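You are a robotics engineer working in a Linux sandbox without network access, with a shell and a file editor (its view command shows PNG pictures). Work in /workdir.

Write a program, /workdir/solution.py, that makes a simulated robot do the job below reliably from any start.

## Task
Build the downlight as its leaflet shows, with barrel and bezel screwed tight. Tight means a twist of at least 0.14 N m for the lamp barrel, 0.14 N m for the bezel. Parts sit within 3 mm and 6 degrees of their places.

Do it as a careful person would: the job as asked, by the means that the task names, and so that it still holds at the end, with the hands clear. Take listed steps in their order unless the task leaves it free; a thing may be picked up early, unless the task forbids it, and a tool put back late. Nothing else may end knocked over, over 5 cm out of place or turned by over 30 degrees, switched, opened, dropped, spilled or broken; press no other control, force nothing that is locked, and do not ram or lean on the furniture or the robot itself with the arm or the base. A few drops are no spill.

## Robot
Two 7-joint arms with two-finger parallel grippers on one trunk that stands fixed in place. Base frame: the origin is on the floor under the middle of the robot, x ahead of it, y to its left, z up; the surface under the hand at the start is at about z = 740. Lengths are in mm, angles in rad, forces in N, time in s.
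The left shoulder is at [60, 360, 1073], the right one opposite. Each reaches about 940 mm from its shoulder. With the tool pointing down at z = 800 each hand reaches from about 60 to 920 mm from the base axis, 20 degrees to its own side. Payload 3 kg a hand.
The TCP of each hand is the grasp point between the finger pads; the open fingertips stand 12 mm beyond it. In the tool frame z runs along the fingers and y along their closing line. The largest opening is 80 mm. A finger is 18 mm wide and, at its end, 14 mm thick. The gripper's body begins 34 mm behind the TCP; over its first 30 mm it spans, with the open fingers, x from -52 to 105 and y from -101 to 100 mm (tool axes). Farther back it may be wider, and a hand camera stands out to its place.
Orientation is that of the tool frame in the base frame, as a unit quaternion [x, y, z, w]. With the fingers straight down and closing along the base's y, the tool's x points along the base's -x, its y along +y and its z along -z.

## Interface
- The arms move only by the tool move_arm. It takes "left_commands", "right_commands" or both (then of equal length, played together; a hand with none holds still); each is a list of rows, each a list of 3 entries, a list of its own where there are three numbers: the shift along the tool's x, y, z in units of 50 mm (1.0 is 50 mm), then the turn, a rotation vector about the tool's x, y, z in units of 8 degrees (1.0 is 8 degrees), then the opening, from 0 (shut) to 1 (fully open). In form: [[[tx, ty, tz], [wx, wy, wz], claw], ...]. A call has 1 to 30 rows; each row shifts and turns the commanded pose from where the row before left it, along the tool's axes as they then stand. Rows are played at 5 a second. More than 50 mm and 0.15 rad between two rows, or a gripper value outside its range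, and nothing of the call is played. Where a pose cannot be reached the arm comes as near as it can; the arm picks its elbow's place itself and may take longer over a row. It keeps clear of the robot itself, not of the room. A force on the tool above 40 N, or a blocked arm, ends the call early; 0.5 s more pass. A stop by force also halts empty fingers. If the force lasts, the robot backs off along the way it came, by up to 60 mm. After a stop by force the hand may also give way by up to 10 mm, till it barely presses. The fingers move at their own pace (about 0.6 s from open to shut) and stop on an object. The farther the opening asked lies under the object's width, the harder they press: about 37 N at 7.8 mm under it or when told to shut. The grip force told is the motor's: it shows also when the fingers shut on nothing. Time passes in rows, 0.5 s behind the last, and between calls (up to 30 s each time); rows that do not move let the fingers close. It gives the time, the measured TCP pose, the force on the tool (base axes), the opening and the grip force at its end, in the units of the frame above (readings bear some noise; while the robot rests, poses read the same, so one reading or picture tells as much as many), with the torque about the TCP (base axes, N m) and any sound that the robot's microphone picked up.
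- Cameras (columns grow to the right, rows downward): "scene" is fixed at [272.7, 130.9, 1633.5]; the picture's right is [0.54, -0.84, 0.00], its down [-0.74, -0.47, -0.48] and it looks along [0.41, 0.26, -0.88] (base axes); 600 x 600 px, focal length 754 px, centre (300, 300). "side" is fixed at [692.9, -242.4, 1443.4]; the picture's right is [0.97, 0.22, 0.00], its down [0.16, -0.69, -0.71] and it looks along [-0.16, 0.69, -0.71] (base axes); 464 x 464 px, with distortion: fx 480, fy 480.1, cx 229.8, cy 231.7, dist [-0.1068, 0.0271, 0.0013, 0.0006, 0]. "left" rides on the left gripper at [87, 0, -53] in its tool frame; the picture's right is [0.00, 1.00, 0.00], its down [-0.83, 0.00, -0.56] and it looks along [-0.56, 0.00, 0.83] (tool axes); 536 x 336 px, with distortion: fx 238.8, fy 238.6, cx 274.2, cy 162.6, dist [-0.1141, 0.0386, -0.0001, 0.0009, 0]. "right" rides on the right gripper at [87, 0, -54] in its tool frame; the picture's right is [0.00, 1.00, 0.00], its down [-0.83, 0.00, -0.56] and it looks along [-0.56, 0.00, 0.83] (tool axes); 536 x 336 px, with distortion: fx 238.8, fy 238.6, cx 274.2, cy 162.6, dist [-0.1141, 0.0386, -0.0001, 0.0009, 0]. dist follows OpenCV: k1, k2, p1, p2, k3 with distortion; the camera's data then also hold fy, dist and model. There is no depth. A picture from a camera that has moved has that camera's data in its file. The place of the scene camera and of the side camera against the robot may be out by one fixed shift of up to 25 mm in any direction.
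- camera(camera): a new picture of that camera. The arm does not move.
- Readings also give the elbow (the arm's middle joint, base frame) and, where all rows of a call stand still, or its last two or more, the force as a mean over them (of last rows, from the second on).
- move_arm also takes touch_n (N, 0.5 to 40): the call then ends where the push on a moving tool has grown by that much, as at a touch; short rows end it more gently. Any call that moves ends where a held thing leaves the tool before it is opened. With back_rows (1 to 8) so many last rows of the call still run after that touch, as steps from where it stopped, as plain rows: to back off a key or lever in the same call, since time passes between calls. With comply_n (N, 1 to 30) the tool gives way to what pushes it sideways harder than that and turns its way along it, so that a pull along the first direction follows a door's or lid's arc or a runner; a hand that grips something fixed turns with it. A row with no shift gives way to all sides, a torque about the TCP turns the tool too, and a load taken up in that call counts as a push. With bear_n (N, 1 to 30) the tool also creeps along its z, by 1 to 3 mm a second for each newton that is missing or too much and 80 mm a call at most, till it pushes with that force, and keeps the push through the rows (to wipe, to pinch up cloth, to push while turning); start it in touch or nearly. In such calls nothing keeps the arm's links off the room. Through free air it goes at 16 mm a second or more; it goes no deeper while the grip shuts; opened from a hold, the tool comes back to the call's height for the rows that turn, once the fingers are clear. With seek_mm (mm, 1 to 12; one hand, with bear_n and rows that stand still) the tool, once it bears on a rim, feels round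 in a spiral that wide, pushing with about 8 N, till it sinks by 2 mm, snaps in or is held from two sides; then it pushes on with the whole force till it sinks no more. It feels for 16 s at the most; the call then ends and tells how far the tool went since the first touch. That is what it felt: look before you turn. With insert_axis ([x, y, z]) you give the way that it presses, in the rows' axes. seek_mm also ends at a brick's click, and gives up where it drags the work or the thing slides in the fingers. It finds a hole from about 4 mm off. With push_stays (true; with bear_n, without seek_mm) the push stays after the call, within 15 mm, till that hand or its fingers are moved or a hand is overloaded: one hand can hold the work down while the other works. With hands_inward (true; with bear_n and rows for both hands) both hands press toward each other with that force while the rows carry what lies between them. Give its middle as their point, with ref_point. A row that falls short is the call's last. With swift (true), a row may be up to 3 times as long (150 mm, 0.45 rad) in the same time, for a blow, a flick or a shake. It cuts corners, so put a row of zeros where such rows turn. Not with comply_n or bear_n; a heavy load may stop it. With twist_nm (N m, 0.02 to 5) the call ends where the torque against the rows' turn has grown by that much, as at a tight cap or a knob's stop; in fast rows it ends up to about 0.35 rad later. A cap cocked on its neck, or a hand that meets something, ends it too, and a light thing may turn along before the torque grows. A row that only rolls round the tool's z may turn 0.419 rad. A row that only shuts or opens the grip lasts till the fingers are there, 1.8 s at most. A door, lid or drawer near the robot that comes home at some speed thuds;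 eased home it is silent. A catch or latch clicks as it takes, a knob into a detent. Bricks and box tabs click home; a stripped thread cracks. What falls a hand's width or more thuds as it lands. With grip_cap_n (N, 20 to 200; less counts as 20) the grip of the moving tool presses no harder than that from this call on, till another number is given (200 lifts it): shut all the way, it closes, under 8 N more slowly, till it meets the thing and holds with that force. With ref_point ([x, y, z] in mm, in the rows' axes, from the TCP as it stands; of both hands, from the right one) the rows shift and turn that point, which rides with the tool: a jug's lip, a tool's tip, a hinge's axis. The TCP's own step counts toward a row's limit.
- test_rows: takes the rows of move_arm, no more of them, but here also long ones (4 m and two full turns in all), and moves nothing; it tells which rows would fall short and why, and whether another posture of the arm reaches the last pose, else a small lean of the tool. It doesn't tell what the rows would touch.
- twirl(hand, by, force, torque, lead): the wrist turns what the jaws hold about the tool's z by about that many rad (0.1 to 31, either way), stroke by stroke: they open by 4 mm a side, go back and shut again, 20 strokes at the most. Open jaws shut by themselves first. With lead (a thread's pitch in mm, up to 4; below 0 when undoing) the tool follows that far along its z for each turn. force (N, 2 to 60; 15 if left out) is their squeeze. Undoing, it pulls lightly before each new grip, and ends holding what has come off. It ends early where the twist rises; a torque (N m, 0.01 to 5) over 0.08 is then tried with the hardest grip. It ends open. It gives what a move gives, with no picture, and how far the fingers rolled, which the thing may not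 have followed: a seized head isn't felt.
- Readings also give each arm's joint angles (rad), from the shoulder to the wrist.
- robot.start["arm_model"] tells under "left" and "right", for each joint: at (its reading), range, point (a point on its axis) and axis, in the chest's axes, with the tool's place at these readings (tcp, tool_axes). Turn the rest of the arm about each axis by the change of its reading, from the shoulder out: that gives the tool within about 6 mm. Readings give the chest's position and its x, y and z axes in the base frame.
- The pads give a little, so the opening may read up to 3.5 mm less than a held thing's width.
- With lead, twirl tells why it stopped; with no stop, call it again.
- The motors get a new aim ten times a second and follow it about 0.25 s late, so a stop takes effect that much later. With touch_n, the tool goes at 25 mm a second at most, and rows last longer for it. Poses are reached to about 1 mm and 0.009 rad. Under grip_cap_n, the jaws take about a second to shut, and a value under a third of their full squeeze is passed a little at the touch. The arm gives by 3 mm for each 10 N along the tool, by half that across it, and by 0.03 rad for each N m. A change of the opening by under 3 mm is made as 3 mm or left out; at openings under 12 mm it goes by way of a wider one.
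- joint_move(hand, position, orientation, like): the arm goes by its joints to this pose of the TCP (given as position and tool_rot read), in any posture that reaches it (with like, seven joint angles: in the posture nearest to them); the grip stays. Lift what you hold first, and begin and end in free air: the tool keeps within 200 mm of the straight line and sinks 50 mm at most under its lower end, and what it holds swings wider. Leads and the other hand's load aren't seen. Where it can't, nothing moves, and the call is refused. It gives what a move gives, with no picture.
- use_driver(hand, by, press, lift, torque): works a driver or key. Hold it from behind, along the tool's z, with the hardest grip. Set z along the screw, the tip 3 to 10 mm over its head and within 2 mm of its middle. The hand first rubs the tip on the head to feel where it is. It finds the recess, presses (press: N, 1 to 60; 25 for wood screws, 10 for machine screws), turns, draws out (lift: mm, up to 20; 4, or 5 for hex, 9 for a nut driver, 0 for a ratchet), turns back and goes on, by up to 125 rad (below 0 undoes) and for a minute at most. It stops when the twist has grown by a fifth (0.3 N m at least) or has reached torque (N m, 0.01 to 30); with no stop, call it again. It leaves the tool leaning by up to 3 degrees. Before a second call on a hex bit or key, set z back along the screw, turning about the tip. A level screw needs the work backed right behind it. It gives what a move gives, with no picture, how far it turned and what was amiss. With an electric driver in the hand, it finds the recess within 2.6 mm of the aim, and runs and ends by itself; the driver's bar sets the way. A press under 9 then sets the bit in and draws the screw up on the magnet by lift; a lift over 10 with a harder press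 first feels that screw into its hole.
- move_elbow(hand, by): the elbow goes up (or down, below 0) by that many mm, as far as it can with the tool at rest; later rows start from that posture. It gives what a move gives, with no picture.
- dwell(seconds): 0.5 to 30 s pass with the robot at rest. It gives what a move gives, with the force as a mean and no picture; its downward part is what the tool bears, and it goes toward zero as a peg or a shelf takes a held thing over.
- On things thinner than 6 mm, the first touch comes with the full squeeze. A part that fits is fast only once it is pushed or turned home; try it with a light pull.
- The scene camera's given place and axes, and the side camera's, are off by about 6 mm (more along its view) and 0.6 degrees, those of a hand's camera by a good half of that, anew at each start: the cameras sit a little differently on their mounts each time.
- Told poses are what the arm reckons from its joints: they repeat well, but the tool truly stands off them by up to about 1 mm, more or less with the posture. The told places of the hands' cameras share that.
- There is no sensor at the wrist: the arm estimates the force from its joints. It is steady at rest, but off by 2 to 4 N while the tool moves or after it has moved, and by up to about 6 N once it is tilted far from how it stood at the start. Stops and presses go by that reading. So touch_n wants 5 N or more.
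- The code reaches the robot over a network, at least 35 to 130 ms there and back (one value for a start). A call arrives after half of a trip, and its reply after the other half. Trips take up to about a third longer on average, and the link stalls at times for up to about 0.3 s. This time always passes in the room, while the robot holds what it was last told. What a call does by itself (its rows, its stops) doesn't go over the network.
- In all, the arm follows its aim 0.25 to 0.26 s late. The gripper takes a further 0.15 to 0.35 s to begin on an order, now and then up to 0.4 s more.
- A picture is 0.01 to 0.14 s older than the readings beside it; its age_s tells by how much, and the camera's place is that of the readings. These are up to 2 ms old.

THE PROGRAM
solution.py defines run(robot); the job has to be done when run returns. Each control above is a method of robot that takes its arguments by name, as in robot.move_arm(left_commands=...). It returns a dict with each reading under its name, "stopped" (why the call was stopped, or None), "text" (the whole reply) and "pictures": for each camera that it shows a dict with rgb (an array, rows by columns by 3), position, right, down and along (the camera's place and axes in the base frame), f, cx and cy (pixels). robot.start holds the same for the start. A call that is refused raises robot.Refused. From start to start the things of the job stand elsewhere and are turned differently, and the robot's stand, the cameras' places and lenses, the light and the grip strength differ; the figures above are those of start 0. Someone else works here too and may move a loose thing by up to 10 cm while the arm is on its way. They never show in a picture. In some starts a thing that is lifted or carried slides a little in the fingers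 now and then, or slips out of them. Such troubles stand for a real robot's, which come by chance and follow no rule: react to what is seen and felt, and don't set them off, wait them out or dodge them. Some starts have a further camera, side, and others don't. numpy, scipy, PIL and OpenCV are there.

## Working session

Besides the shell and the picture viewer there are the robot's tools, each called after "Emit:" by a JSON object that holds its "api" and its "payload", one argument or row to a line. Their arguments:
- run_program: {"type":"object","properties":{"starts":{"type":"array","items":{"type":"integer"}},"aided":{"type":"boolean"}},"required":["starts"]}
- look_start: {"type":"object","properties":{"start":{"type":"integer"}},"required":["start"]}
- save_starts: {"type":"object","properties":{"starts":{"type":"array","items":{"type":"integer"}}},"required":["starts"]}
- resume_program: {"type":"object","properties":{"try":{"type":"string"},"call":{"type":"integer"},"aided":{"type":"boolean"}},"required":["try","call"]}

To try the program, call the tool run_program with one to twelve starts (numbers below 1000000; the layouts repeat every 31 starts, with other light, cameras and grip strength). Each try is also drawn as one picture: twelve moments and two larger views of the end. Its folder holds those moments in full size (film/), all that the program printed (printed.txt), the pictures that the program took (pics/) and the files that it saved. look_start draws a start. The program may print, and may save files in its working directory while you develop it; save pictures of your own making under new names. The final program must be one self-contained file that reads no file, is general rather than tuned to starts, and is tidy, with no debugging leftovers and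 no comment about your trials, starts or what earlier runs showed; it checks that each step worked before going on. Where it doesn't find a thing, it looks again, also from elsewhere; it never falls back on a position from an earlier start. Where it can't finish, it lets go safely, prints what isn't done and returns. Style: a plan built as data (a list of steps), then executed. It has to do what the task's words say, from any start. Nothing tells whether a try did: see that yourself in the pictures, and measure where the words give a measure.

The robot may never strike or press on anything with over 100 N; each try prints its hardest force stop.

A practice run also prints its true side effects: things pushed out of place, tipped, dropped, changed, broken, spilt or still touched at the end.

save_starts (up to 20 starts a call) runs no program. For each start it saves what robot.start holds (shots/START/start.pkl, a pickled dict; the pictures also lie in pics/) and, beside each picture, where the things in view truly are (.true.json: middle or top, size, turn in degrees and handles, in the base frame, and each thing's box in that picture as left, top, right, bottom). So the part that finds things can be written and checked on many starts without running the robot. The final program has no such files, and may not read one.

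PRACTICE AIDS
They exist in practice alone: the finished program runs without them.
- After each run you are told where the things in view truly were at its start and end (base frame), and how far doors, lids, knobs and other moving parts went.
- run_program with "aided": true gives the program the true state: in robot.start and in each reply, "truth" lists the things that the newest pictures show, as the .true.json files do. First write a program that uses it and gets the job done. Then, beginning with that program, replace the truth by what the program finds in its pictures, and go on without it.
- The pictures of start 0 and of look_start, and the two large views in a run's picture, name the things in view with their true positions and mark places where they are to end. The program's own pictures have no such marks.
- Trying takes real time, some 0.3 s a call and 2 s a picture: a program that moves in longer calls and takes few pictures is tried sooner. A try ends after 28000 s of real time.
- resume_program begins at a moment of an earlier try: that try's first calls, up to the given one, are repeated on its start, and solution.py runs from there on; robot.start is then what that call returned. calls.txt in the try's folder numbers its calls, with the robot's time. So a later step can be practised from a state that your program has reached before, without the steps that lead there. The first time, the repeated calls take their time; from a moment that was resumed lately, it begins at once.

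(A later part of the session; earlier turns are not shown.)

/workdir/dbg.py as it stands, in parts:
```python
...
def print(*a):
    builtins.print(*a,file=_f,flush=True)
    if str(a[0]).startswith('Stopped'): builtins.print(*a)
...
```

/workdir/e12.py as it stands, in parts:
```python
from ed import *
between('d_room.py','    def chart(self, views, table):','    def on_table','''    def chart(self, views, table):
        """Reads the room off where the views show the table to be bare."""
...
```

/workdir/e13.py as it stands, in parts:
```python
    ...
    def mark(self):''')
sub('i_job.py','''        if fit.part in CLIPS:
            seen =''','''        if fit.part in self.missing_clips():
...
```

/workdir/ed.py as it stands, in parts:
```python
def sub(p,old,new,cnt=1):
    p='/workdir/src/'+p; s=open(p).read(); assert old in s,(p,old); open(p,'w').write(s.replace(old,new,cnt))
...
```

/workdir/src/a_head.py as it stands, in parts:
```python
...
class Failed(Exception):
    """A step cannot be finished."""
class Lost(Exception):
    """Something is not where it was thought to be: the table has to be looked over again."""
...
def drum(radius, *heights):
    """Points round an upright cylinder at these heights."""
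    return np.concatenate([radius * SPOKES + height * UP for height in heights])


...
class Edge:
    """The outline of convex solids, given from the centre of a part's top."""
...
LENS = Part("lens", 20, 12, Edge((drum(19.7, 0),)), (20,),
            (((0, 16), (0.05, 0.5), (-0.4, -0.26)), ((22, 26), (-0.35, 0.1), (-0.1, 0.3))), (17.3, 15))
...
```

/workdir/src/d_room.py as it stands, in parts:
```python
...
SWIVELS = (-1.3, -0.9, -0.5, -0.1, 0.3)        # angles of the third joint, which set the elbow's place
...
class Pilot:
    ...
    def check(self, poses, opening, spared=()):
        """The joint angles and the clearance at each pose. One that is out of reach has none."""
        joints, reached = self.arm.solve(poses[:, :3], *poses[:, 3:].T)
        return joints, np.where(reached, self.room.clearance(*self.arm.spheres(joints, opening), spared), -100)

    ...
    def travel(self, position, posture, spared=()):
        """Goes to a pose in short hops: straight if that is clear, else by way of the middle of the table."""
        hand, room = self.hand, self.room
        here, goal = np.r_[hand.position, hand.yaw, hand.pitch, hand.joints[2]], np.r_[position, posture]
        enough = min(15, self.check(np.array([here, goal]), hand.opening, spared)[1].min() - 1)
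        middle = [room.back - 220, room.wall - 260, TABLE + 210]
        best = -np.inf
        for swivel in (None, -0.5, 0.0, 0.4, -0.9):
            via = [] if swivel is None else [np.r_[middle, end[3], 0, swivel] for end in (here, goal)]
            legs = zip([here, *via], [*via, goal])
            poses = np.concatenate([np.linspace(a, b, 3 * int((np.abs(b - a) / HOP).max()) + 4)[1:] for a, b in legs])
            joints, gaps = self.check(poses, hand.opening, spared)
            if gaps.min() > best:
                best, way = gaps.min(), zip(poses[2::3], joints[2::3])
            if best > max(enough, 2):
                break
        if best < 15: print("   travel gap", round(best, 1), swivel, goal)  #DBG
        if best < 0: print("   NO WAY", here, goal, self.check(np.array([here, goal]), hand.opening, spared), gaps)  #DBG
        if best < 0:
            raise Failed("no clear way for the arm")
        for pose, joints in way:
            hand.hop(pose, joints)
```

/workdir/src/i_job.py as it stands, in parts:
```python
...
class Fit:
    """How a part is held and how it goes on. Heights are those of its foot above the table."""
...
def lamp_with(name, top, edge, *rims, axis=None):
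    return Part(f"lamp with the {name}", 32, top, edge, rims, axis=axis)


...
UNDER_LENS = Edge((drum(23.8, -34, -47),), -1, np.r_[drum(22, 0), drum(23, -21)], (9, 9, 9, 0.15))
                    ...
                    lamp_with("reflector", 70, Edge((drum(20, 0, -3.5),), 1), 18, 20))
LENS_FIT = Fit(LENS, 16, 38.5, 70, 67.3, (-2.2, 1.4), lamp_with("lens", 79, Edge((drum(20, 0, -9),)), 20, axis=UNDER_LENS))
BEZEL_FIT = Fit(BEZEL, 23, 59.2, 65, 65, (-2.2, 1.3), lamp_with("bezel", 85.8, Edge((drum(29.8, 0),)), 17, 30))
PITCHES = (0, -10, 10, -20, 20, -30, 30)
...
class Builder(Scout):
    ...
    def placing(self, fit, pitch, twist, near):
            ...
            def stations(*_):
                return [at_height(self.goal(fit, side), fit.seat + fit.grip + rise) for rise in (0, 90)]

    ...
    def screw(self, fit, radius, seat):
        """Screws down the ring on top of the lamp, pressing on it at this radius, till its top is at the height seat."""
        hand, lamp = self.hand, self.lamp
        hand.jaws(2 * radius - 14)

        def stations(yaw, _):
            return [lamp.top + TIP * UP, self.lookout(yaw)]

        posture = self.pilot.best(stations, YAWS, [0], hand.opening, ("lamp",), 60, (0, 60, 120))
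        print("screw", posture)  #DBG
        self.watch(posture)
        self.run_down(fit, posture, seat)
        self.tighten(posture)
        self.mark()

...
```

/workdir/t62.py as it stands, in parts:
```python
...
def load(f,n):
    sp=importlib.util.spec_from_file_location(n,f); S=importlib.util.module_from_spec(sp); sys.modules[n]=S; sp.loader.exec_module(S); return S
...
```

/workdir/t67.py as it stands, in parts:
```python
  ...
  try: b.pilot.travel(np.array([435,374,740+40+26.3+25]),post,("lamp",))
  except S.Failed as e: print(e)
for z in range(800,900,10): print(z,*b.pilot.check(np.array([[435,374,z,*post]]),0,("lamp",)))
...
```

```bash
cd /workdir && cat src/a_head.py src/b_arm.py src/c_hand.py
```

```text
"""Builds the downlight with the left arm, guided by the camera on its hand.

The steps are listed in PLAN at the end. Lengths are in mm, in the base frame unless said otherwise. Yaw, pitch, tilt
and roll are in degrees, joint angles in rad."""
from contextlib import suppress
from dataclasses import dataclass, replace
from itertools import combinations, product

import cv2
import numpy as np
from scipy import ndimage
from scipy.optimize import least_squares, minimize
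from scipy.spatial import KDTree
from scipy.spatial.transform import Rotation
from scipy.stats import siegelslopes

TABLE = 740.0
UP = np.array([0.0, 0.0, 1.0])
YAWS = np.arange(-180, 181, 15)
TIP = 13.0   # the fingertips beyond the TCP
# The hand's camera in the tool frame: its place, and its right, down and along as columns.
CAMERA = np.array([87.0, 0.0, -53.0])
CAMERA_AXES = np.array([[0.0, -0.83, -0.56], [1.0, 0.0, 0.0], [0.0, -0.56, 0.83]])


class Failed(Exception):
    """A step cannot be finished."""


class Lost(Exception):
    """Something is not where it was thought to be: the table has to be looked over again."""


def heading(yaw):
    """The level unit vector that points to yaw (degrees)."""
    return np.array([np.cos(np.radians(yaw)), np.sin(np.radians(yaw)), 0.0])


def attitude(yaw, pitch=0.0):
    """Tool axes for fingers down and the camera facing yaw; pitch swings the fingers that way."""
    return Rotation.from_euler("ZY", [yaw, -pitch], degrees=True).as_matrix() @ np.diag([-1.0, 1.0, -1.0])


SPOKES = np.array([heading(angle) for angle in range(0, 360, 6)])


def bearing(vector):
    return np.degrees(np.arctan2(vector[1], vector[0]))


def apart(one, other):
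    """The distance between points as seen from above."""
    return np.linalg.norm(np.asarray(one)[..., :2] - np.asarray(other)[..., :2], axis=-1)


def at_height(point, height):
    return np.array([point[0], point[1], TABLE + height])


def wrap(angle, period=360.0):
    return (angle + period / 2) % period - period / 2


def both_ways(yaw):
    """The yaws of the hand that lie along a line."""
    return wrap(yaw, 180) + np.array([-180, 0, 180])


def turned(points, yaw):
    cos, sin, _ = heading(yaw)
    return points @ np.array([[cos, sin, 0], [-sin, cos, 0], [0, 0, 1]])


def drum(radius, *heights):
    """Points round an upright cylinder at these heights."""
    return np.concatenate([radius * SPOKES + height * UP for height in heights])


def block(xs, ys, zs):
    return np.array([(x, y, z) for x in xs for y in ys for z in zs], float)


def grid(centre, span, pitch, height):
    """A level square of points, span to each side of the centre and this high above the table."""
    steps = np.arange(-span, span + pitch / 2, pitch)
    x, y = np.meshgrid(centre[0] + steps, centre[1] + steps, indexing="ij")
    return np.dstack([x, y, np.full_like(x, TABLE + height)])


# ---------------------------------------------------------------- the parts


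@dataclass(frozen=True, eq=False)
class Edge:
    """The outline of convex solids, given from the centre of a part's top."""
    solids: tuple
    contrast: int = 0             # 1 where it is lighter outside, -1 where darker, 0 for either
    cover: np.ndarray = None      # a solid that hides some of it
    slack: tuple = (9, 9, 9, 4)   # how freely a fit may shift it (mm), turn it (degrees) and widen it (pixels)


@dataclass(frozen=True, eq=False)
class Part:
    """A part as it stands on the table. Heights count from its foot."""
    name: str
    radius: float
    top: float
    edge: Edge = None
    rims: tuple = ()    # radii of the edges on its top
    rings: tuple = ()   # bands of its top: radii, and the ranges of lightness and of warmth against the table
    foot: tuple = ()    # if its foot looks much like its top: a radius where the foot has an edge, and one where not
    axis: Edge = None   # an outline that tells its axis better than its top does


ANY = (-9, 9)
SINK = Part("heat sink", 33, 40, Edge((drum(20, 0, -7.5),), -1), (20,),
            (((0, 16), (0.05, 0.9), (-0.32, -0.08)), ((22, 26), (-9, -0.33), ANY)))
LED = Part("LED module", 17, 7.5, Edge((drum(17, 0),)), (17, 6.5),
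           (((0, 4), ANY, (0.25, 9)), ((10, 15), (0, 0.6), (-0.25, 0))))
BARREL = Part("barrel", 24, 34, Edge((drum(20.2, 0),), 1), (20.5, 22.5),
              (((0, 16), (-9, -0.55), ANY), ((21, 23), (-0.2, 0.3), (-0.2, -0.07)),
               ((25, 28), (-0.5, 0), (-0.08, 0.3))), (23.8, 22.2))
REFLECTOR = Part("reflector", 20, 20, Edge((drum(20, 0, -20),), 1), (20,),
                 (((4, 14), (-0.65, -0.1), (-0.25, 0.3)), ((18, 22), (-0.9, -0.38), ANY)))
LENS = Part("lens", 20, 12, Edge((drum(19.7, 0),)), (20,),
            (((0, 16), (0.05, 0.5), (-0.4, -0.26)), ((22, 26), (-0.35, 0.1), (-0.1, 0.3))), (17.3, 15))
BEZEL = Part("bezel", 30, 21, Edge((drum(17, -1.7),), 1), (17, 30),
             (((0, 13), (-9, -0.5), ANY), ((20, 27), (0, 0.8), (-0.3, -0.1))))
CLIPS = (Part("first clip", 13, 20), Part("second clip", 13, 20))
ROUND = (LED, LENS, SINK, BEZEL, BARREL, REFLECTOR)
# The heat sink's two pockets, with x along the line through them.
POCKETS = Edge(tuple(block((20 * side, 32 * side), (-9, 9), (-16, -40)) for side in (-1, 1)), 1,
               np.r_[drum(25, -8, -40), drum(20, 0)], (0.03, 0.03, 30, 1))
# A clip is reckoned from the middle of its orange paddle, with x to the paddle's tip and the leg pointing down.
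PADDLE = block((-10.2, 10.2), (-7, 7), (-2.7, 2.7))
STEEL = np.r_[block(range(-24, -12, 2), (-6.2, 6.2), [0]), block([-27], (-6.5, 0, 6.5), range(-14, 0, 2))]
CLIP_LENGTH, CLIP_MIDDLE = 39.0, -9.3
PADDLE_REACH, PADDLE_HEIGHT = 55.4, 28.0   # of a clip in the heat sink


@dataclass(frozen=True)
class Lie:
    """A way in which a part comes to rest: the height that a clip's paddle seems to be at, the tilt and the roll."""
    height: float
    tilt: float = 0
    roll: float = 0


LEVEL = Lie(20)
CLIP_LIES = (LEVEL, Lie(7.7, 16), Lie(10.5, 0, 90), Lie(10.5, 0, -90), Lie(5, 0, 180))
ON_ITS_SIDE, UPSIDE_DOWN = Lie(0, 0, 90), Lie(0, 0, 180)


# ---------------------------------------------------------------- the arm and the hand

SHOULDER = np.array([60.0, 360.0])
# Spheres round the links of the upright left arm: joint, x, y, z from the shoulder, radius.
LINKS = np.array([
    (1, 0, -70, 0, 65), (1, 0, 0, 130, 62), (2, 0, 0, 200, 58), (2, 40, -30, 280, 62), (2, 82, -58, 316, 64),
    (3, 82, 58, 316, 64), (3, 40, 30, 360, 62), (3, 0, 0, 410, 58), (4, 0, 0, 470, 58), (4, 0, -30, 520, 52),
    (4, 0, -70, 580, 35), (4, 0, -80, 640, 40), (4, 0, -72, 700, 62), (4, 0, -20, 700, 55), (5, 0, 12, 700, 54),
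    (5, -88, 0, 700, 52), (5, -88, 0, 655, 50), (6, -88, 0, 770, 46)], float)
# Spheres round the gripper's body and camera: x, y, z in the tool frame, radius.
BODY = np.array(
    [(x, y, -43, 9) for x in (-12, 12) for y in np.linspace(-93, 93, 9)]
    + [(x, y, -100, 10) for x in (-20, 20) for y in (-92, 92)]
    + [(-42, y, z, 10) for y in (-8, 8) for z in (-53, -72)]
    + [(x, y, z, 8) for x in (85, 105) for y in (-8, 8) for z in (-54, -76)] + [(55, 0, -66, 18)], float)
# Spheres round one finger, with y counted from its pad.
FINGER = np.array([(x, y, z, 4) for x in (-5, 5) for y, z in ((4, 9), (10, 9), (12, -2), (18, -14), (23, -26))], float)


class Kinematics:
    """The left arm's model. Its methods take many postures at once."""

    def __init__(self, start):
        model = start["arm_model"]["left"]
        chest, axes = np.array(start["chest position"]), np.array(start["chest axes"])
        self.at, self.range = np.array(model["at"]), np.array(model["range"])
        self.point = chest + np.array(model["point"]) @ axes
        self.axis = np.array(model["axis"]) @ axes
        self.axis /= np.linalg.norm(self.axis, axis=1, keepdims=True)
        self.tcp, self.tool = chest + np.array(model["tcp"]) @ axes, (np.array(model["tool_axes"]) @ axes).T
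        self.shoulder = self.point[0]
        self.link = LINKS[:, 0].astype(int)
        turn, shift = self.frames(np.zeros((1, 7)))
        self.centres = np.einsum("kji,kj->ki", turn[0, self.link], self.shoulder + LINKS[:, 1:4] - shift[0, self.link])

    def frames(self, q):
        """How each link is turned and shifted from where the model has it."""
        turn, shift = np.tile(np.eye(3), (len(q), 1, 1)), np.zeros((len(q), 3))
        turns, shifts = [], []
        for i in range(7):
            step = Rotation.from_rotvec(np.outer(q[:, i] - self.at[i], self.axis[i])).as_matrix()
            shift = shift + np.einsum("nij,nj->ni", turn, self.point[i] - step @ self.point[i])
            turn = turn @ step
            turns.append(turn)
            shifts.append(shift)
        return np.stack(turns, 1), np.stack(shifts, 1)

    def solve(self, position, yaw, pitch, swivel):
        """Joint angles for these poses with the third joint at swivel, and which of them are reached.

        Yaws a full turn apart count as different postures of the wrist."""
        position = np.atleast_2d(position)
        yaw, pitch, swivel, _ = np.broadcast_arrays(yaw, pitch, swivel, position[:, 0])
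        want = Rotation.from_euler("ZY", np.c_[yaw, -pitch], degrees=True).as_matrix() @ attitude(0)
        away = position - self.shoulder
        azimuth = np.arctan2(away[:, 1], away[:, 0])
        q = np.tile([0.0, 0.5, 0.0, 2.0, 0.0, 0.7, 0.0], (len(yaw), 1))
        q[:, 0], q[:, 2], q[:, 4] = -azimuth - 0.9 * swivel, swivel, -0.6 * swivel
        q[:, 6] = np.radians(yaw) - azimuth + 0.6 * swivel
        free = [0, 1, 3, 4, 5, 6]
        for _ in range(25):
            turn, shift = self.frames(q)
            tcp = turn[:, 6] @ self.tcp + shift[:, 6]
            twist = Rotation.from_matrix(want @ (turn[:, 6] @ self.tool).transpose(0, 2, 1)).as_rotvec()
            error = np.c_[(position - tcp) / 300, twist]
            if np.abs(error).max() < 1e-4:
                break
            axis = np.einsum("nkij,kj->nki", turn, self.axis)
            lever = tcp[:, None] - np.einsum("nkij,kj->nki", turn, self.point) - shift
            rate = np.concatenate([np.cross(axis, lever) / 300, axis], 2)[:, free]
            step = np.linalg.solve(rate @ rate.transpose(0, 2, 1) + 1e-4 * np.eye(6), rate @ error[..., None])[..., 0]
            q[:, free] += step * np.minimum(1, 0.4 / np.abs(step).max(1, keepdims=True).clip(1e-9))
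            q = np.clip(q, self.range[:, 0] + 0.08, self.range[:, 1] - 0.08)
        return q, np.abs(error).max(1) < 1e-3

    def spheres(self, q, opening):
        """Centres and radii of the spheres round the links, the gripper's body and the fingers."""
        turn, shift = self.frames(q)
        links = np.einsum("nkij,kj->nki", turn[:, self.link], self.centres) + shift[:, self.link]
        finger = FINGER + [0, opening / 2, 0, 0]
        hand = np.r_[BODY, finger, finger * [1, -1, 1, 1]]
        placed = np.einsum("nij,kj->nki", turn[:, 6], self.tcp + hand[:, :3] @ self.tool.T) + shift[:, 6, None]
        return np.concatenate([links, placed], 1), np.r_[LINKS[:, 4], hand[:, 3]]


@dataclass
class Hold:
    """How a part sits in the hand."""
    part: Part
    width: float
    corners: np.ndarray         # round it, in the tool frame
    twist: float = 0            # its yaw less that of the hand
    pitch: float = 0            # the hand's pitch at which it is level
    offset: np.ndarray = None   # its foot from the TCP at that pitch: forward, sideways, up
    view: "View" = None         # taken as it was gripped
    face: np.ndarray = None     # a grid over its top at that time


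class Hand:
    """The left hand. Rows are relative, so it keeps track of the pose that it was last told."""

    def __init__(self, robot):
        self.robot = robot
        self.opening, self.yaw = 80.0, 0.0
        self.hold = None
        self.read(robot.start)
        self.resync()

    def read(self, reply):
        self.position = np.array(reply["left_position"], float)
        self.tool = Rotation.from_quat(reply["left_tool_rot"]).as_matrix()
        self.joints = np.array(reply["left_joint angles"], float)
        self.force = np.array(reply["left_contact_force"], float)
        self.torque = reply["left_ft_torque"][2]
        self.width = reply["left_gripper_width"]

    def went_through(self, reply):
        """Takes in the reply to a move and tells whether it ran to its end."""
        self.read(reply)
        if reply["stopped"]:
            self.resync()
        if self.hold and (self.width < self.hold.width - 4 or "left the tool" in str(reply["stopped"])):
            name, self.hold = self.hold.part.name, None
            raise Lost(f"the {name} slips out of the fingers")
        return not reply["stopped"]

    def resync(self):
        """Takes the measured pose for the told one."""
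        self.aim, self.axes = self.position.copy(), self.tool.copy()
        self.yaw += wrap(np.degrees(np.arctan2(-self.tool[0, 1], self.tool[1, 1])) - self.yaw)
        self.pitch = np.degrees(np.arctan2(self.tool[:, 2] @ heading(self.yaw), -self.tool[2, 2]))

    def rows(self, position, yaw, step):
        """The rows, none longer than step, that lead on to this position and yaw."""
        turn = Rotation.from_matrix(self.axes.T @ attitude(yaw, self.pitch)).as_rotvec()
        count = int(max(np.linalg.norm(position - self.aim) / step, np.linalg.norm(turn) / 0.145)) + 1
        rows = []
        for left in range(count, 0, -1):
            shift = np.round(self.axes.T @ (position - self.aim) / left, 1)
            self.aim = self.aim + self.axes @ shift
            self.axes = self.axes @ Rotation.from_rotvec(turn / count).as_matrix()
            rows.append([(shift / 50).tolist(), (np.degrees(turn) / count / 8).tolist(), self.opening / 80])
        self.yaw = yaw
        return rows

    def glide(self, *positions, yaw=None, step=25.0, **options):
        """Goes in straight lines through the positions. Returns False if it was stopped."""
        rows = [row for position in positions for row in self.rows(position, self.yaw if yaw is None else yaw, step)]
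        for first in range(0, len(rows), 30):
            if not self.went_through(self.robot.move_arm(left_commands=rows[first:first + 30], **options)):
                return False
        return True

    def jaws(self, opening):
        self.opening = float(np.clip(opening, 0, 80))
        self.went_through(self.robot.move_arm(left_commands=[[[0, 0, 0], [0, 0, 0], self.opening / 80]]))

    def hop(self, pose, joints):
        """Goes by the joints to a pose: x, y, z, yaw, pitch."""
        reply = self.robot.joint_move(hand="left", position=pose[:3].tolist(), like=joints.tolist(),
                                      orientation=Rotation.from_matrix(attitude(*pose[3:5])).as_quat().tolist())
        if not self.went_through(reply):
            raise Failed(f"the arm was stopped on its way ({reply['stopped']})")
        self.resync()
        self.yaw, self.pitch = pose[3:5]

    def park_other(self):
        """Takes the right hand out of the way."""
        start = self.robot.start
        way = np.array([450.0, -330.0, 1100.0]) - start["right_position"]
        shift = Rotation.from_quat(start["right_tool_rot"]).inv().apply(way) / 12 / 50
        self.robot.move_arm(right_commands=[[shift.tolist(), [0, 0, 0], 1.0]] * 12)
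```

```bash
cd /workdir && cat src/h_scout.py && python3 t67.py; cat dbg.py exp_stuck.py ed.py sm2.sh
```

```text
# ---------------------------------------------------------------- where things are

# Places to look the table over from: mm from the leaflet, mm from the wall, yaw.
CORNERS = ((120, 170, -60), (120, 400, 60), (310, 400, 60), (310, 170, -60))
SIDES = ((200, 150, -90), (210, 290, 0), (200, 480, 90))


class Scout:
    """Keeps track of the loose parts and of the lamp, which is the heat sink with all that is on it."""

    def __init__(self, hand):
        self.hand, self.pilot, self.eye = hand, Pilot(hand), Eye(hand)
        self.room = self.pilot.room
        self.places = {}                         # of the parts on the table
        self.to_fit = [*CLIPS, *(part for part in ROUND if part is not SINK)]
        self.lifted = None                       # the last part picked up, which may have fallen over
        self.offered = None                      # the last part brought to the lamp, which may be on it
        self.lamp, self.crown = Place(np.zeros(3)), SINK
        self.gauged = np.zeros(3)                # where the lamp stood when its yaw was measured
        self.filled = []                         # the sides of the heat sink that have their clip
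        self.views, self.groups = [], []         # of the last survey
        self.calibrated = False

    def explore(self):
        """Finds the bounds of the table and everything on it."""
        self.hand.park_other()
        views = []
        for station, pitch in (([602, 300, 1047], -34), ([680, 300, 1047], -12)):
            self.pilot.travel(station, [0, pitch, -0.5])
            views.append(self.eye.look())
        self.room.chart(views, self.eye.table)
        views += self.overview(CORNERS)
        self.room.chart(views, self.eye.table)
        self.survey(views)
        self.room.chart(self.views, self.eye.table)
        print("room", self.room.wall, self.room.back, self.room.front)  #DBG

    def tour(self, stations, postures):
        """Takes a picture at each of the stations in each of the postures."""
        views = []
        for posture in postures:
            for station in stations(*posture[:2]):
                self.pilot.travel(station, posture)
                views.append(self.eye.look())
        return views

    def overview(self, spots):
        """Takes a picture of the table from high over each of the spots."""
        views = []
        for back, wall, yaw in spots:
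            def stations(yaw, pitch):
                return [[self.room.back - back, self.room.wall - wall, TABLE + 300] - attitude(yaw, pitch) @ CAMERA]

            views += self.tour(stations, self.pilot.postures(stations, [yaw, yaw / 2, 0], [-25], 80, near=yaw)[:1])
        return views

    def three_sides(self, stations):
        """A posture each for the stations from the right, the front and the left, as far as there is room."""
        return [posture for yaw in (-95, 0, 95)
                for posture in self.pilot.postures(stations, yaw + YAWS[9:16], [0, -15], 80, near=yaw)[:1]]

    def survey(self, views=()):
        """Finds the lamp and all loose parts, looking again from elsewhere if one is missing."""
        views = list(views) or self.overview(CORNERS)
        try:
            self.pick_out(views)
        except Lost:
            print("   again")  #DBG
            self.pick_out(views + self.overview(SIDES))

    def pick_out(self, views):
        """Finds the lamp and all loose parts in these views."""
        held = self.hand.hold and self.hand.hold.part
        self.pick_out_round(views, held)
        self.pick_out_clips(views, held)
        self.mark()
        if self.lifted in ROUND and self.lifted in self.to_fit and not held:
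            self.trace(views, self.lifted)
        print("survey", {part.name: (place.top, place.yaw) for part, place in self.places.items()}, self.lamp)  #DBG

    def pick_out_round(self, views, held):
        """Finds the lamp, by its paddles once it has both, and the round parts that stand upright."""
        eye, tops, taken = self.eye, {}, []
        if len(self.filled) == 2:
            pairs = list(combinations(eye.search_paddles(views, self.room), 2))
            if not pairs:
                raise Lost("the lamp is not to be seen")
            pair = min(pairs, key=lambda two: abs(apart(*two) - 2 * PADDLE_REACH))
            self.lamp.top = at_height(np.mean(pair, 0), self.crown.top)
            taken.append(self.lamp.top)
        for part in sorted(ROUND, key=lambda part: part is self.lifted):
            if part is not held and (part in self.to_fit or part is SINK and not taken):
                top = eye.search(views, part, self.room, [*taken, *tops.values()])
                if top is not None:
                    tops[part] = top
                elif part is not self.lifted or part is SINK:
                    raise Lost(f"the {part.name} is not to be seen")
        self.views, self.groups = views, [(top, eye.sightings(views, part, top, 15)) for part, top in tops.items()]
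        adjusted = adjust(self.groups, None if self.calibrated else eye.mount) if tops else []
        self.places = {part: Place(at_height(top, part.top)) for part, top in zip(tops, adjusted)}
        if SINK in tops:
            self.lamp.top = self.places.pop(SINK).top

    def pick_out_clips(self, views, held):
        """Finds the clips in the lamp, the loose ones and their holder. One that is not in the holder comes first."""
        found = self.eye.search_paddles(views, self.room)
        seated = [paddle for paddle in found if self.offered and self.sits(paddle)]
        if any(apart(*two) > PADDLE_REACH for two in combinations(seated, 2)):
            self.filled = [0, 180]
        elif seated and not self.filled:
            self.filled = [0]
        self.follow_paddles(seated)
        clips = [clip for clip in self.missing_clips() if clip is not held]
        loose = [paddle for paddle in found
                 if all(np.linalg.norm(paddle - self.pocket(side)) > 12 for side in self.filled)][:len(clips)]
        if len(loose) < len(clips):
            raise Lost("a clip is not to be seen")
        for clip, paddle in zip(clips, sorted(loose, key=lambda paddle: -abs(paddle[2] - TABLE - LEVEL.height))):
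            self.places[clip] = Place(paddle, 0, None)
            if abs(paddle[2] - TABLE - clip.top) < 4:
                yaw = clip_yaw(views, paddle, self.eye.table)
                self.places[clip] = Place(at_height(paddle, clip.top), yaw)
                self.room.posts["holder"] = posts(paddle, yaw, range(-89, 0, 21), 26, 16)

    def trace(self, views, part):
        """Finds a round part that has left the hand, whichever way up it is, unless it may be on the lamp."""
        spot = self.places[part].top if part in self.places else self.eye.search_stray(views, self.room)
        if spot is not None:
            self.places[part] = Place(at_height(spot, part.top), 0, None)
            self.mark()
        elif part is not self.offered:
            raise Lost(f"the {part.name} is not to be seen")

    def follow_paddles(self, found):
        """Takes the lamp's yaw from the paddles that belong to it. Returns how far it has turned clockwise."""
        lamp = self.lamp
        ends = [end for end in found if abs(apart(end, lamp.top) - PADDLE_REACH) < 6]
        if not ends or not self.filled:
            return 0.0
        period = 360 / len(self.filled)
        turn = np.mean([wrap(lamp.yaw + self.filled[0] - bearing(end - lamp.top) - 60, period) + 60 for end in ends])
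        lamp.yaw -= turn
        return turn

    def calibrate(self):
        """Looks at one part from three sides to learn how the camera sits on the hand."""
        def stations(yaw, _):
            return [top + 90 * UP + 40 * heading(yaw), top + 60 * UP]

        choices = []
        for part in (SINK, LED, LENS, BEZEL):
            top = self.places.get(part, self.lamp).top
            choices.append((part, top, self.three_sides(stations)))
            if len(choices[-1][2]) == 3:
                break
        part, top, postures = max(choices, key=lambda choice: len(choice[2]))
        views = self.tour(stations, postures)
        self.eye.align(self.views + views)
        sightings = self.eye.sightings(views, part, top, 15)
        top = adjust([(top, 3 * sightings), *self.groups], self.eye.mount)[0]
        print("mount", part.name, self.eye.mount, self.eye.shift, len(views), np.array([np.linalg.norm(view.project(top) - pixel) for view, pixel in sightings]))  #DBG
        if sum(np.linalg.norm(view.project(top) - pixel) < 1.5 for view, pixel in sightings) < 4:
            raise Lost(f"the {part.name} is not where it was")
        self.calibrated = True
        self.pick_out(self.views)

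    def examine(self, part):
        """Looks at a part from three sides to see how it lies."""
        def stations(yaw, _):
            return [guess + 75 * UP + 25 * heading(yaw)]

        guess = self.places[part].top
        views = self.tour(stations, self.three_sides(stations))
        if not views:
            raise Failed(f"the {part.name} is out of reach")
        place = self.eye.place_of(views, part, guess)
        print("examined", part.name, place)  #DBG
        if place is None:
            raise Lost(f"the {part.name} is not where it was")
        self.places[part] = place
        self.mark()

    def pocket(self, side):
        """Where the paddle of the clip on this side of the heat sink belongs."""
        return at_height(self.lamp.top + PADDLE_REACH * heading(self.lamp.yaw + side), PADDLE_HEIGHT)

    def sits(self, paddle):
        """Whether a paddle is that of a clip in a pocket, however the lamp is turned."""
        return abs(apart(paddle, self.lamp.top) - PADDLE_REACH) < 5 and -5 < paddle[2] - TABLE - PADDLE_HEIGHT < 3

    def missing_clips(self):
        return CLIPS[len(self.filled):]

    def mark(self):
        """Tells the room where the parts are."""
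        for name in (*ROUND, *CLIPS, "lamp"):
            self.room.posts.pop(name, None)
        for part, place in self.places.items():
            steps, height = ((0, -18), 23) if part in CLIPS else ((0,), part.top)
            self.room.posts[part] = posts(place.top, place.yaw, steps, part.radius, height)
        lamp, hold = self.lamp, self.hand.hold
        if SINK not in (*self.places, hold and hold.part):
            self.room.posts["lamp"] = np.concatenate([posts(lamp.top, 0, [0], 32, max(46, self.crown.top))] + [
                posts(lamp.top, lamp.yaw + side, (36, 55), 14, 33) for side in self.filled])

    def find_lamp(self, yaw, crown):
        """Measures where the lamp stands and how it is turned, taking its top to be this crown. Returns the views."""
        hand, lamp = self.hand, self.lamp
        guess = at_height(lamp.top, crown.top)

        def stations(yaw, _):
            steep = guess + 100 * UP + 45 * heading(yaw)
            return [steep] if hand.hold and crown is not SINK else [steep, guess + 75 * UP]

        views = self.tour(stations, [self.pilot.best(stations, yaw + YAWS[6:19], [0, 15], hand.opening, near=yaw)])
        top = self.eye.locate(views, crown, guess)
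        print("   lamp", top, None if top is None else top - guess)  #DBG
        if top is None or abs(top[2] - guess[2]) > 5:
            raise Lost(f"the {crown.name} is not where it should be")
        lamp.top, self.crown = at_height(top, crown.top), crown
        if crown.axis:
            middle, _, share = sight(views[0], crown.axis, lamp.top)
            print("   axis", middle - lamp.top, round(share, 2))  #DBG
            lamp.top = middle if share > 0.6 else lamp.top
        known = apart(top, self.gauged) < 5
        if crown is SINK and not (known and hand.hold):
            guesses = lamp.yaw + np.arange(-12, 13, 4) if self.filled or known and self.offered else range(0, 180, 4)
            lamp.yaw += wrap(pockets_yaw(views, top, guesses) - lamp.yaw, 180)
            self.gauged = top
            print("   yaw", round(lamp.yaw, 1))  #DBG
        self.mark()
        return views

    def across(self):
        """The hand's yaw, near its present one, for looking at the lamp across the line of its pockets."""
        return wrap(self.lamp.yaw + 90 - self.hand.yaw / 2, 180) + self.hand.yaw / 2

    def lookout(self, yaw):
        """Where the hand sees the lamp's top and, however the lamp is turned, one of its paddles."""
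        return self.lamp.top + 85 * UP + 15 * heading(yaw)

    def watch(self, posture):
        """Looks at the lamp from above. Returns how far it has turned clockwise since the last look."""
        lamp = self.lamp
        self.pilot.travel(self.lookout(posture[0]), posture, ("lamp",))
        view = self.eye.look()
        top = self.eye.locate([view], self.crown, lamp.top)
        if top is None:
            raise Lost("the lamp is not where it was")
        print("   moved", top - lamp.top)  #DBG
        lamp.top = at_height(top, self.crown.top)
        patches = paddles(view, grid(top, 85, 0.5, PADDLE_HEIGHT), self.eye.table)
        turn = self.follow_paddles([patch.mean(0) for patch in patches])
        print("   turned", round(turn, 1))  #DBG
        return turn
90 (0, array([30. , 20. , -0.5]))
30 (0, array([30. , 20. , -0.5]))
   travel gap -100.0 -0.9 [435.  374.  831.3  30.   20.   -0.5]
   NO WAY [474.  397.  889.   30.    0.   -0.5] [435.  374.  831.3  30.   20.   -0.5] (array([[ 0.4 , -0.05, -0.5 ,  2.68, -0.04,  0.51,  0.47],
       [ 0.3 ,  0.12, -0.5 ,  2.71, -1.74,  0.05,  2.  ]]), array([  47.33, -100.  ])) [  46.27   44.08   45.09   45.09   45.09   45.09   42.46   52.14 -100.  ]
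no clear way for the arm
   travel gap -100.0 -0.9 [435.  374.  831.3  30.   20.   -0.5]
   NO WAY [474.  397.  889.   30.    0.   -0.1] [435.  374.  831.3  30.   20.   -0.5] (array([[ 0.01, -0.04, -0.1 ,  2.68, -0.01,  0.5 ,  0.44],
       [ 0.3 ,  0.12, -0.5 ,  2.71, -1.74,  0.05,  2.  ]]), array([  47.33, -100.  ])) [  54.8    53.72   51.8    49.48   47.14   45.09   45.09   45.09   45.09   42.46   52.14 -100.  ]
no clear way for the arm
   travel gap -100.0 -0.9 [435.  374.  831.3  30.   20.   -0.5]
   NO WAY [474.  397.  889.   30.    0.    0.3] [435.  374.  831.3  30.   20.   -0.5] (array([[-0.38, -0.04,  0.3 ,  2.68,  0.03,  0.51,  0.42],
       [ 0.3 ,  0.12, -0.5 ,  2.71, -1.74,  0.05,  2.  ]]), array([  47.33, -100.  ])) [  59.88   60.79   59.84   58.3    56.31   53.97   51.36   48.44   45.09   45.09   45.09   45.09   42.46   52.14 -100.  ]
no clear way for the arm
800 [[ 0.65  0.32 -0.5   2.91  0.24 -0.32  0.47]] [39.8]
810 [[ 0.68  0.27 -0.5   2.91  0.36 -0.29  0.37]] [49.8]
820 [[ 0.31  0.18 -0.5   2.66 -1.89  0.03  2.  ]] [-100.]
830 [[ 0.3   0.13 -0.5   2.71 -1.76  0.05  2.  ]] [-100.]
840 [[ 0.29  0.08 -0.5   2.74 -1.64  0.07  1.95]] [52.99]
850 [[ 0.29  0.03 -0.5   2.78 -1.52  0.09  1.82]] [48.29]
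860 [[ 0.29 -0.02 -0.5   2.81 -1.42  0.12  1.71]] [43.87]
870 [[ 0.29 -0.07 -0.5   2.83 -1.32  0.14  1.61]] [39.54]
880 [[ 0.3  -0.12 -0.5   2.86 -1.24  0.18  1.52]] [35.16]
890 [[ 0.31 -0.17 -0.5   2.87 -1.16  0.21  1.45]] [30.65]
[[-2.86  2.86]
 [-1.73  1.73]
 [-2.86  2.86]
 [ 0.1   3.04]
 [-2.86  2.86]
 [-0.58  3.12]
 [-3.65  2.08]]


import pickle, time, builtins, traceback
_f=open("out.txt","w"); _log=[]; _calls=[]; _n=[0]
np.set_printoptions(suppress=True,precision=2,linewidth=220,legacy='1.25')
def print(*a):
    builtins.print(*a,file=_f,flush=True)
    if str(a[0]).startswith('Stopped'): builtins.print(*a)
class _Spy:
    def __init__(s,r): s._r=r; s.start=r.start; s.Refused=r.Refused; s.last={}
    def __getattr__(s,name):
        def call(**k):
            r=getattr(s._r,name)(**k); _n[0]+=1
            if r.get('stopped'): print('      STOP',name,r['stopped'],r['text'][:160].replace('\n',' '))
            if 'left_position' in r: s.last=r
            _calls.append((name,k,{a:b for a,b in r.items() if a not in('pictures','truth','text')}))
            if name=='camera':
                p=dict(r['pictures'][k['camera']]); p['rgb']=cv2.imencode('.png',p['rgb'])[1]
                _log.append(dict(call=_n[0],pic=p,truth=r.get('truth'),pos=s.last.get('left_position'),rot=s.last.get('left_tool_rot'),opening=s.last.get('left_gripper_width')))
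                print('     pic',len(_log)-1,'call',_n[0],*[(t['name'].split()[-1],*map(int,t['centre']),int(t['yaw']),t['tilt']) for t in r.get('truth') or [] if t['name']=='heat sink' or (t['name']=='spring clip' and t['tilt']>1) or (t['centre'][2]>(757 if 'clip' in t['name'] else 764.5) and t['name'].split()[-1] in('clip','module','barrel','reflector','lens','bezel'))])
            return r
        return call
_run=run
def run(robot):
    try: _run(_Spy(robot))
    except Exception: print('Stopped CRASH',traceback.format_exc())
    pickle.dump(_log,open('log.pkl','wb')); pickle.dump(({a:b for a,b in robot.start.items() if a!='pictures'},_calls),open('calls.pkl','wb'))


def run(robot):
    b = Builder.__new__(Builder)
    b.hand = hand = Hand(robot)
    hand.opening = hand.width
    b.eye, b.creep = Eye(hand), np.zeros(3)
    yaw = hand.yaw
    T = {}

    def peek():
        b.eye.look()
        old = dict(T)
        T.update({t["name"]: t for t in _log[-1]["truth"]})
        return old

    def truth(say):
        hand.glide(at_height(T["heat sink"]["centre"], 170) + 15 * heading(yaw), yaw=yaw)
        old = peek()
        off = np.subtract(T["bezel"]["centre"], T["heat sink"]["centre"])
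        turn = [wrap(T[n]["yaw"] - old[n]["yaw"]) for n in ("heat sink", "bezel")]
        builtins.print(say, "%d,%d,%d" % tuple(off), f't{T["bezel"]["tilt"]}', "%d/%d" % tuple(turn), end=" | ")
        return np.hypot(*off[:2]) < 1.2 and T["bezel"]["tilt"] == 0

    def stroke(push, turns):
        b.lamp = Place(at_height(T["bezel"]["centre"], b.crown.top))
        hand.glide(b.lamp.top + 60 * UP, yaw=yaw + min(0, sum(turns)))
        b.stroke(push, turns)
        return truth(f"[{push}/{sum(turns)}] {b.crown.top:.1f}")

    peek()
    b.crown = BEZEL_FIT.crown
    for k in range(5):
        if stroke(6, [-30] * 4): break
    stroke(11, [30] * 4)
def sub(p,old,new,cnt=1):
    p='/workdir/src/'+p; s=open(p).read(); assert old in s,(p,old); open(p,'w').write(s.replace(old,new,cnt))
def between(p,a,b,new):
    p='/workdir/src/'+p; s=open(p).read(); i=s.index(a); j=s.index(b,i) if b else len(s); open(p,'w').write(s[:i]+new+s[j:])
#!/bin/bash
# short summary of a run
echo "#### $1"
grep -v '^     sight\|search\|^       \|^survey\|^     pic\|seen\|paddle\|yaw [-0-9.]*$\|grip\|  lamp\|moved\|turned\|^==\|^Step\|give\|Twist' runs/$1/out.txt | sed 's/Place(top=array//; s/  */ /g' | awk '/^ feel/{printf "{%s,%s:%s}", $2,$3,$4; next} /^ slide/{ if ($2>0.9||$2<-0.9||$3<0.3) printf "<s%s %s>", $2,$3; next} /^stroke/{printf "%s ", $2; next} /^put/{printf "put "; next} /^take/{printf "\n%s ", $0; next} /^tighten/{printf "T%s:%s/%s ", $2,$3,$5; next} /^screw/{printf "\n%s ", $0; next} {print substr($0,1,170)}'; echo
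```

```bash
cd /workdir && ls runs | tail -80 | tr '\n' ' '; cat > t68.py <<'EOF'
import pickle,glob,numpy as np
from scipy.spatial.transform import Rotation
for f in sorted(glob.glob('runs/0[2-5]*/calls.pkl')):
    try: start,calls=pickle.load(open(f,'rb'))
    except Exception as e: continue
    rows=[(r['left_joint angles'][5],i,n,r['left_position'],r['left_tool_rot']) for i,(n,k,r) in enumerate(calls) if 'left_joint angles' in r]
    if not rows: continue
    m=min(rows)
    if m[0]<0.3:
        t=Rotation.from_quat(m[4]).as_matrix()
        print(f.split('/')[1],round(m[0],2),m[1],m[2],np.round(m[3]),'tilt',round(np.degrees(np.arccos(-t[2,2]))),'n<0.2',sum(r[0]<0.2 for r in rows))
EOF
python3 t68.py
```

```text
034_start28 035_start24 035_start25 035_start26 035_start27 036_start27 036_start28 036_start29 036_start30 037_start1 037_start16 037_start17 037_start18 037_start19 037_start20 037_start22 037_start23 038_start17 039_start18 040_start24 040_start25 040_start26 040_start27 040_start28 040_start29 040_start3 040_start30 040_start8 041_start100 041_start101 041_start102 041_start103 041_start104 041_start105 041_start106 041_start107 041_start108 041_start109 042_start100 042_start103 042_start106 042_start107 043_start103 043_start106 043_start24 044_start103 044_start106 044_start24 045_start110 045_start111 045_start112 045_start113 045_start114 045_start115 045_start116 045_start117 045_start118 045_start119 045_start120 045_start121 046_start122 046_start123 046_start124 046_start125 046_start126 046_start127 046_start128 046_start129 046_start130 046_start131 046_start132 046_start133 047_start130 048_start130 049_start130 050_start130 051_start130 052_start130 053_start130 054_start124 028_start8 0.22 43 move_arm [499. 398. 764.] tilt 0 n<0.2 0
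029_start3 -0.03 347 move_arm [674. 183. 756.] tilt 25 n<0.2 11
029_start4 0.05 143 joint_move [552. 444. 852.] tilt 25 n<0.2 2
029_start5 -0.36 218 move_arm [570. 273. 763.] tilt 25 n<0.2 6
029_start8 0.14 132 move_arm [434. 329. 773.] tilt 0 n<0.2 33
030_start13 0.24 455 move_arm [508. 314. 763.] tilt 0 n<0.2 0
030_start14 0.04 233 move_arm [412. 344. 754.] tilt 0 n<0.2 12
030_start15 0.03 169 move_arm [389. 252. 754.] tilt 0 n<0.2 16
030_start16 0.05 232 move_arm [411. 479. 754.] tilt 0 n<0.2 178
030_start17 0.19 185 move_arm [491. 395. 754.] tilt 0 n<0.2 2
030_start9 0.09 476 move_arm [418. 437. 766.] tilt 0 n<0.2 3
031_start14 0.04 141 move_arm [414. 344. 754.] tilt 0 n<0.2 9
031_start21 0.09 391 move_arm [530. 353. 776.] tilt 16 n<0.2 316
032_start13 -0.46 313 move_arm [534. 154. 757.] tilt 28 n<0.2 14
032_start20 -0.57 237 move_arm [483. 377. 757.] tilt 28 n<0.2 41
033_start20 -0.45 144 move_arm [533. 202. 757.] tilt 28 n<0.2 42
033_start24 -0.02 107 move_arm [453. 326. 890.] tilt 28 n<0.2 42
033_start25 0.17 64 move_arm [467. 430. 763.] tilt 0 n<0.2 18
034_start26 0.18 58 joint_move [416. 364. 808.] tilt 0 n<0.2 12
034_start27 0.05 131 move_arm [602. 229. 764.] tilt 28 n<0.2 5
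034_start28 0.27 159 joint_move [548. 129. 799.] tilt 28 n<0.2 0
035_start24 -0.02 532 move_arm [453. 326. 890.] tilt 28 n<0.2 101
035_start25 -0.48 356 move_arm [568. 430. 757.] tilt 28 n<0.2 80
035_start26 -0.37 358 move_arm [538. 154. 757.] tilt 28 n<0.2 144
035_start27 0.21 63 move_arm [501. 329. 753.] tilt 0 n<0.2 0
036_start27 0.14 466 move_arm [502. 204. 830.] tilt 28 n<0.2 5
036_start28 0.15 260 joint_move [573. 354. 801.] tilt 28 n<0.2 3
036_start29 0.15 634 joint_move [582. 353. 800.] tilt 28 n<0.2 2
036_start30 0.21 426 move_arm [574. 281. 889.] tilt 28 n<0.2 0
037_start1 0.11 165 move_arm [585. 307. 755.] tilt 10 n<0.2 3
037_start16 -0.15 275 move_arm [480. 315. 755.] tilt 10 n<0.2 71
037_start17 0.18 497 move_arm [578. 250. 767.] tilt 10 n<0.2 2
037_start18 0.2 486 move_arm [496. 328. 755.] tilt 0 n<0.2 2
037_start19 0.07 407 move_arm [420. 326. 764.] tilt 0 n<0.2 6
037_start20 0.15 182 move_arm [441. 221. 764.] tilt 0 n<0.2 4
037_start22 0.14 49 joint_move [577. 429. 890.] tilt 20 n<0.2 9
037_start23 0.12 187 move_arm [668. 265. 796.] tilt 20 n<0.2 15
040_start24 0.12 675 move_arm [482. 347. 776.] tilt 6 n<0.2 64
040_start25 0.04 390 move_arm [545. 297. 768.] tilt 10 n<0.2 10
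040_start26 0.04 157 move_arm [416. 364. 754.] tilt 0 n<0.2 6
040_start27 0.0 596 move_arm [504. 205. 765.] tilt 10 n<0.2 6
040_start28 0.28 487 move_arm [531. 322. 756.] tilt 0 n<0.2 0
040_start29 0.17 588 move_arm [588. 343. 768.] tilt 10 n<0.2 3
040_start3 -0.3 185 move_arm [420. 364. 755.] tilt 10 n<0.2 13
040_start30 0.23 105 move_arm [482. 284. 771.] tilt 0 n<0.2 0
040_start8 0.08 498 move_arm [302.  66. 756.] tilt 0 n<0.2 50
042_start100 0.29 515 move_arm [527. 442. 763.] tilt 0 n<0.2 0
042_start103 0.01 604 move_arm [375. 466. 756.] tilt 0 n<0.2 24
042_start106 0.16 204 move_arm [586. 379. 771.] tilt 10 n<0.2 15
042_start107 0.03 141 move_arm [414. 342. 753.] tilt 0 n<0.2 9
043_start103 0.01 241 joint_move [497. 402. 862.] tilt 20 n<0.2 120
043_start106 0.25 524 move_arm [486. 204. 767.] tilt 0 n<0.2 0
043_start24 0.15 197 move_arm [435. 266. 770.] tilt 0 n<0.2 40
044_start103 0.01 116 joint_move [496. 401. 863.] tilt 20 n<0.2 112
044_start24 0.21 63 move_arm [453. 311. 796.] tilt 0 n<0.2 0
054_start124 0.07 184 move_arm [406. 324. 765.] tilt 0 n<0.2 207
```

```bash
cd /workdir && cp -r src src_v7 && python3 - <<'EOF'
from ed import *
sub('d_room.py','''        here, goal = np.r_[hand.position, hand.yaw, hand.pitch, hand.joints[2]], np.r_[position, posture]
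''','''        here = np.r_[hand.position, hand.yaw, hand.pitch, hand.joints[2]]
        goals = np.array([np.r_[position, posture[:2], swivel] for swivel in (posture[2], *SWIVELS)])
        goal = goals[np.argmax(self.check(goals, hand.opening, spared)[1] > 0)]
''')
sub('d_room.py','raise Failed("no clear way for the arm")','raise Lost("there is no clear way for the arm")')
sub('i_job.py','for rise in (0, 90)]','for rise in (0, 30, 60, 90)]')
sub('i_job.py','''LENS_FIT = Fit(LENS, 16, 38.5, 70, 67.3, (-2.2, 1.4), lamp_with("lens", 79, Edge((drum(20, 0, -9),)), 20, axis=UNDER_LENS))''',
'''LENS_FIT = Fit(LENS, 16, 38.5, 70, 67.3, (-2.2, 1.4),
               lamp_with("lens", 79, Edge((drum(20, 0, -9),)), 20, axis=UNDER_LENS))''')
sub('i_job.py','"""Screws down the ring on top of the lamp, pressing on it at this radius, till its top is at the height seat."""',
'"""Screws the lamp\'s top ring down, pressing on it at this radius, till its top is at the height seat."""')
EOF
sed -i 's/except S.Failed as e/except (S.Failed,S.Lost) as e/' t67.py; python3 t67.py | head -30; cat runs/054_start124/printed.txt | tail -12; ./sm2.sh 054_start124
```

```text
90 (0, array([-30. ,  20. ,  -0.5]))
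30 (0, array([-30. ,  20. ,  -0.5]))
hop [454.5  385.5  860.15   0.    10.    -0.5 ]
hop [435.  374.  831.3 -30.   20.   -0.5]
hop [454.5  385.5  860.15   0.    10.    -0.3 ]
hop [435.  374.  831.3 -30.   20.   -0.5]
hop [454.5  385.5  860.15   0.    10.    -0.1 ]
hop [435.  374.  831.3 -30.   20.   -0.5]
800 [[ 0.62  0.25 -0.5   2.67  1.88  0.25 -2.22]] [39.8]
810 [[ 0.62  0.21 -0.5   2.69  1.82  0.23 -2.17]] [49.8]
820 [[ 0.62  0.16 -0.5   2.71  1.76  0.21 -2.11]] [53.83]
830 [[ 0.63  0.12 -0.5   2.73  1.68  0.19 -2.03]] [53.85]
840 [[ 0.62  0.07 -0.5   2.76  1.58  0.16 -1.95]] [53.83]
850 [[ 0.62  0.02 -0.5   2.79  1.47  0.14 -1.85]] [53.83]
860 [[ 0.61 -0.03 -0.5   2.82  1.33  0.13 -1.72]] [53.83]
870 [[ 0.6  -0.09 -0.5   2.85  1.17  0.11 -1.58]] [53.84]
880 [[ 0.57 -0.14 -0.5   2.89  0.96  0.1  -1.41]] [43.38]
890 [[ 0.53 -0.2  -0.5   2.93  0.73  0.11 -1.22]] [32.63]
[[-2.86  2.86]
 [-1.73  1.73]
 [-2.86  2.86]
 [ 0.1   3.04]
 [-2.86  2.86]
 [-0.58  3.12]
 [-3.65  2.08]]
#### 054_start124
room 544.0 734.8333333333333 328.0
mount LED module [-0.33 -2.24 0.15 0.27 -0.65 0.33] [ 0.51 0.5 -0.31] 6 [0.57 0.27 0.13 0.49 0.3 0.06]
site [-74.0, -74.0, -74.0, -74.0, -74.0, -74.0] (array([434.83, 374. , 780. ]), 60) 20.0

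take heat sink [90. 0. -0.5] 
take first clip [-86. 0. -0.5] put {0.0,0.0:0.1}
take second clip [-88. 0. -0.5] put {0.0,0.0:9.6}{-0.9,0.0:9.9}{0.9,0.0:9.9}{-1.8,0.0:-4.1}{1.8,0.0:9.7}{0.0,-0.9:9.9}{0.0,0.9:9.8}{-0.9,-0.9:-5.2}{-0.9,0.9:-5.5}{0.9,-0.9:-5.5}lay down [429.83 179. 740. ] [60. 0. -0.5]
 Looking again: the second clip does not go on as it is held.
 lies [432.78 181.12 747.3 ] [2.66 3.65 2.54 2.75 3.2 ] (-120, Lie(height=7.7, tilt=16, roll=0))
examined second clip ([432.78, 181.12, 747.3 ]), yaw=-120, lie=Lie(height=7.7, tilt=16, roll=0))

take second clip [60. 0. -0.5] put {0.0,0.0:10.7}{-0.9,0.0:9.8}{0.9,0.0:10.0}{-1.8,0.0:9.6}{1.8,0.0:-0.3}
take LED module [-30. 0. -0.5] put {0.0,0.0:-0.1}
take barrel [90. 20. -0.5]  Looking again: the barrel is not between the fingers.

take barrel [ 0. 0. -0.5] put {0.0,0.0:-0.2}
screw [60. 0. -0.5] 69.4 68.8 68.4 68.0 67.5 66.6 66.6 66.5 66.1 65.8 65.7 65.6 65.2 T25:0.208/41 
take reflector [-15. 0. -0.5] put {0.0,0.0:-0.3}
take lens [ 0. 0. -0.5] put {0.0,0.0:-0.4} axis [-0.51 -0.18 0. ] 0.86

take bezel [ 0. 0. -0.5]  axis [-0.08 0.12 0. ] 0.98
put {0.0,0.0:-0.6}
screw [60. 0. -0.5] 84.6 84.1 83.3 83.0 82.3 82.2 81.6 81.6 81.1 80.9 80.7 80.6 80.4 T25:0.275/42 The downlight is built.
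```

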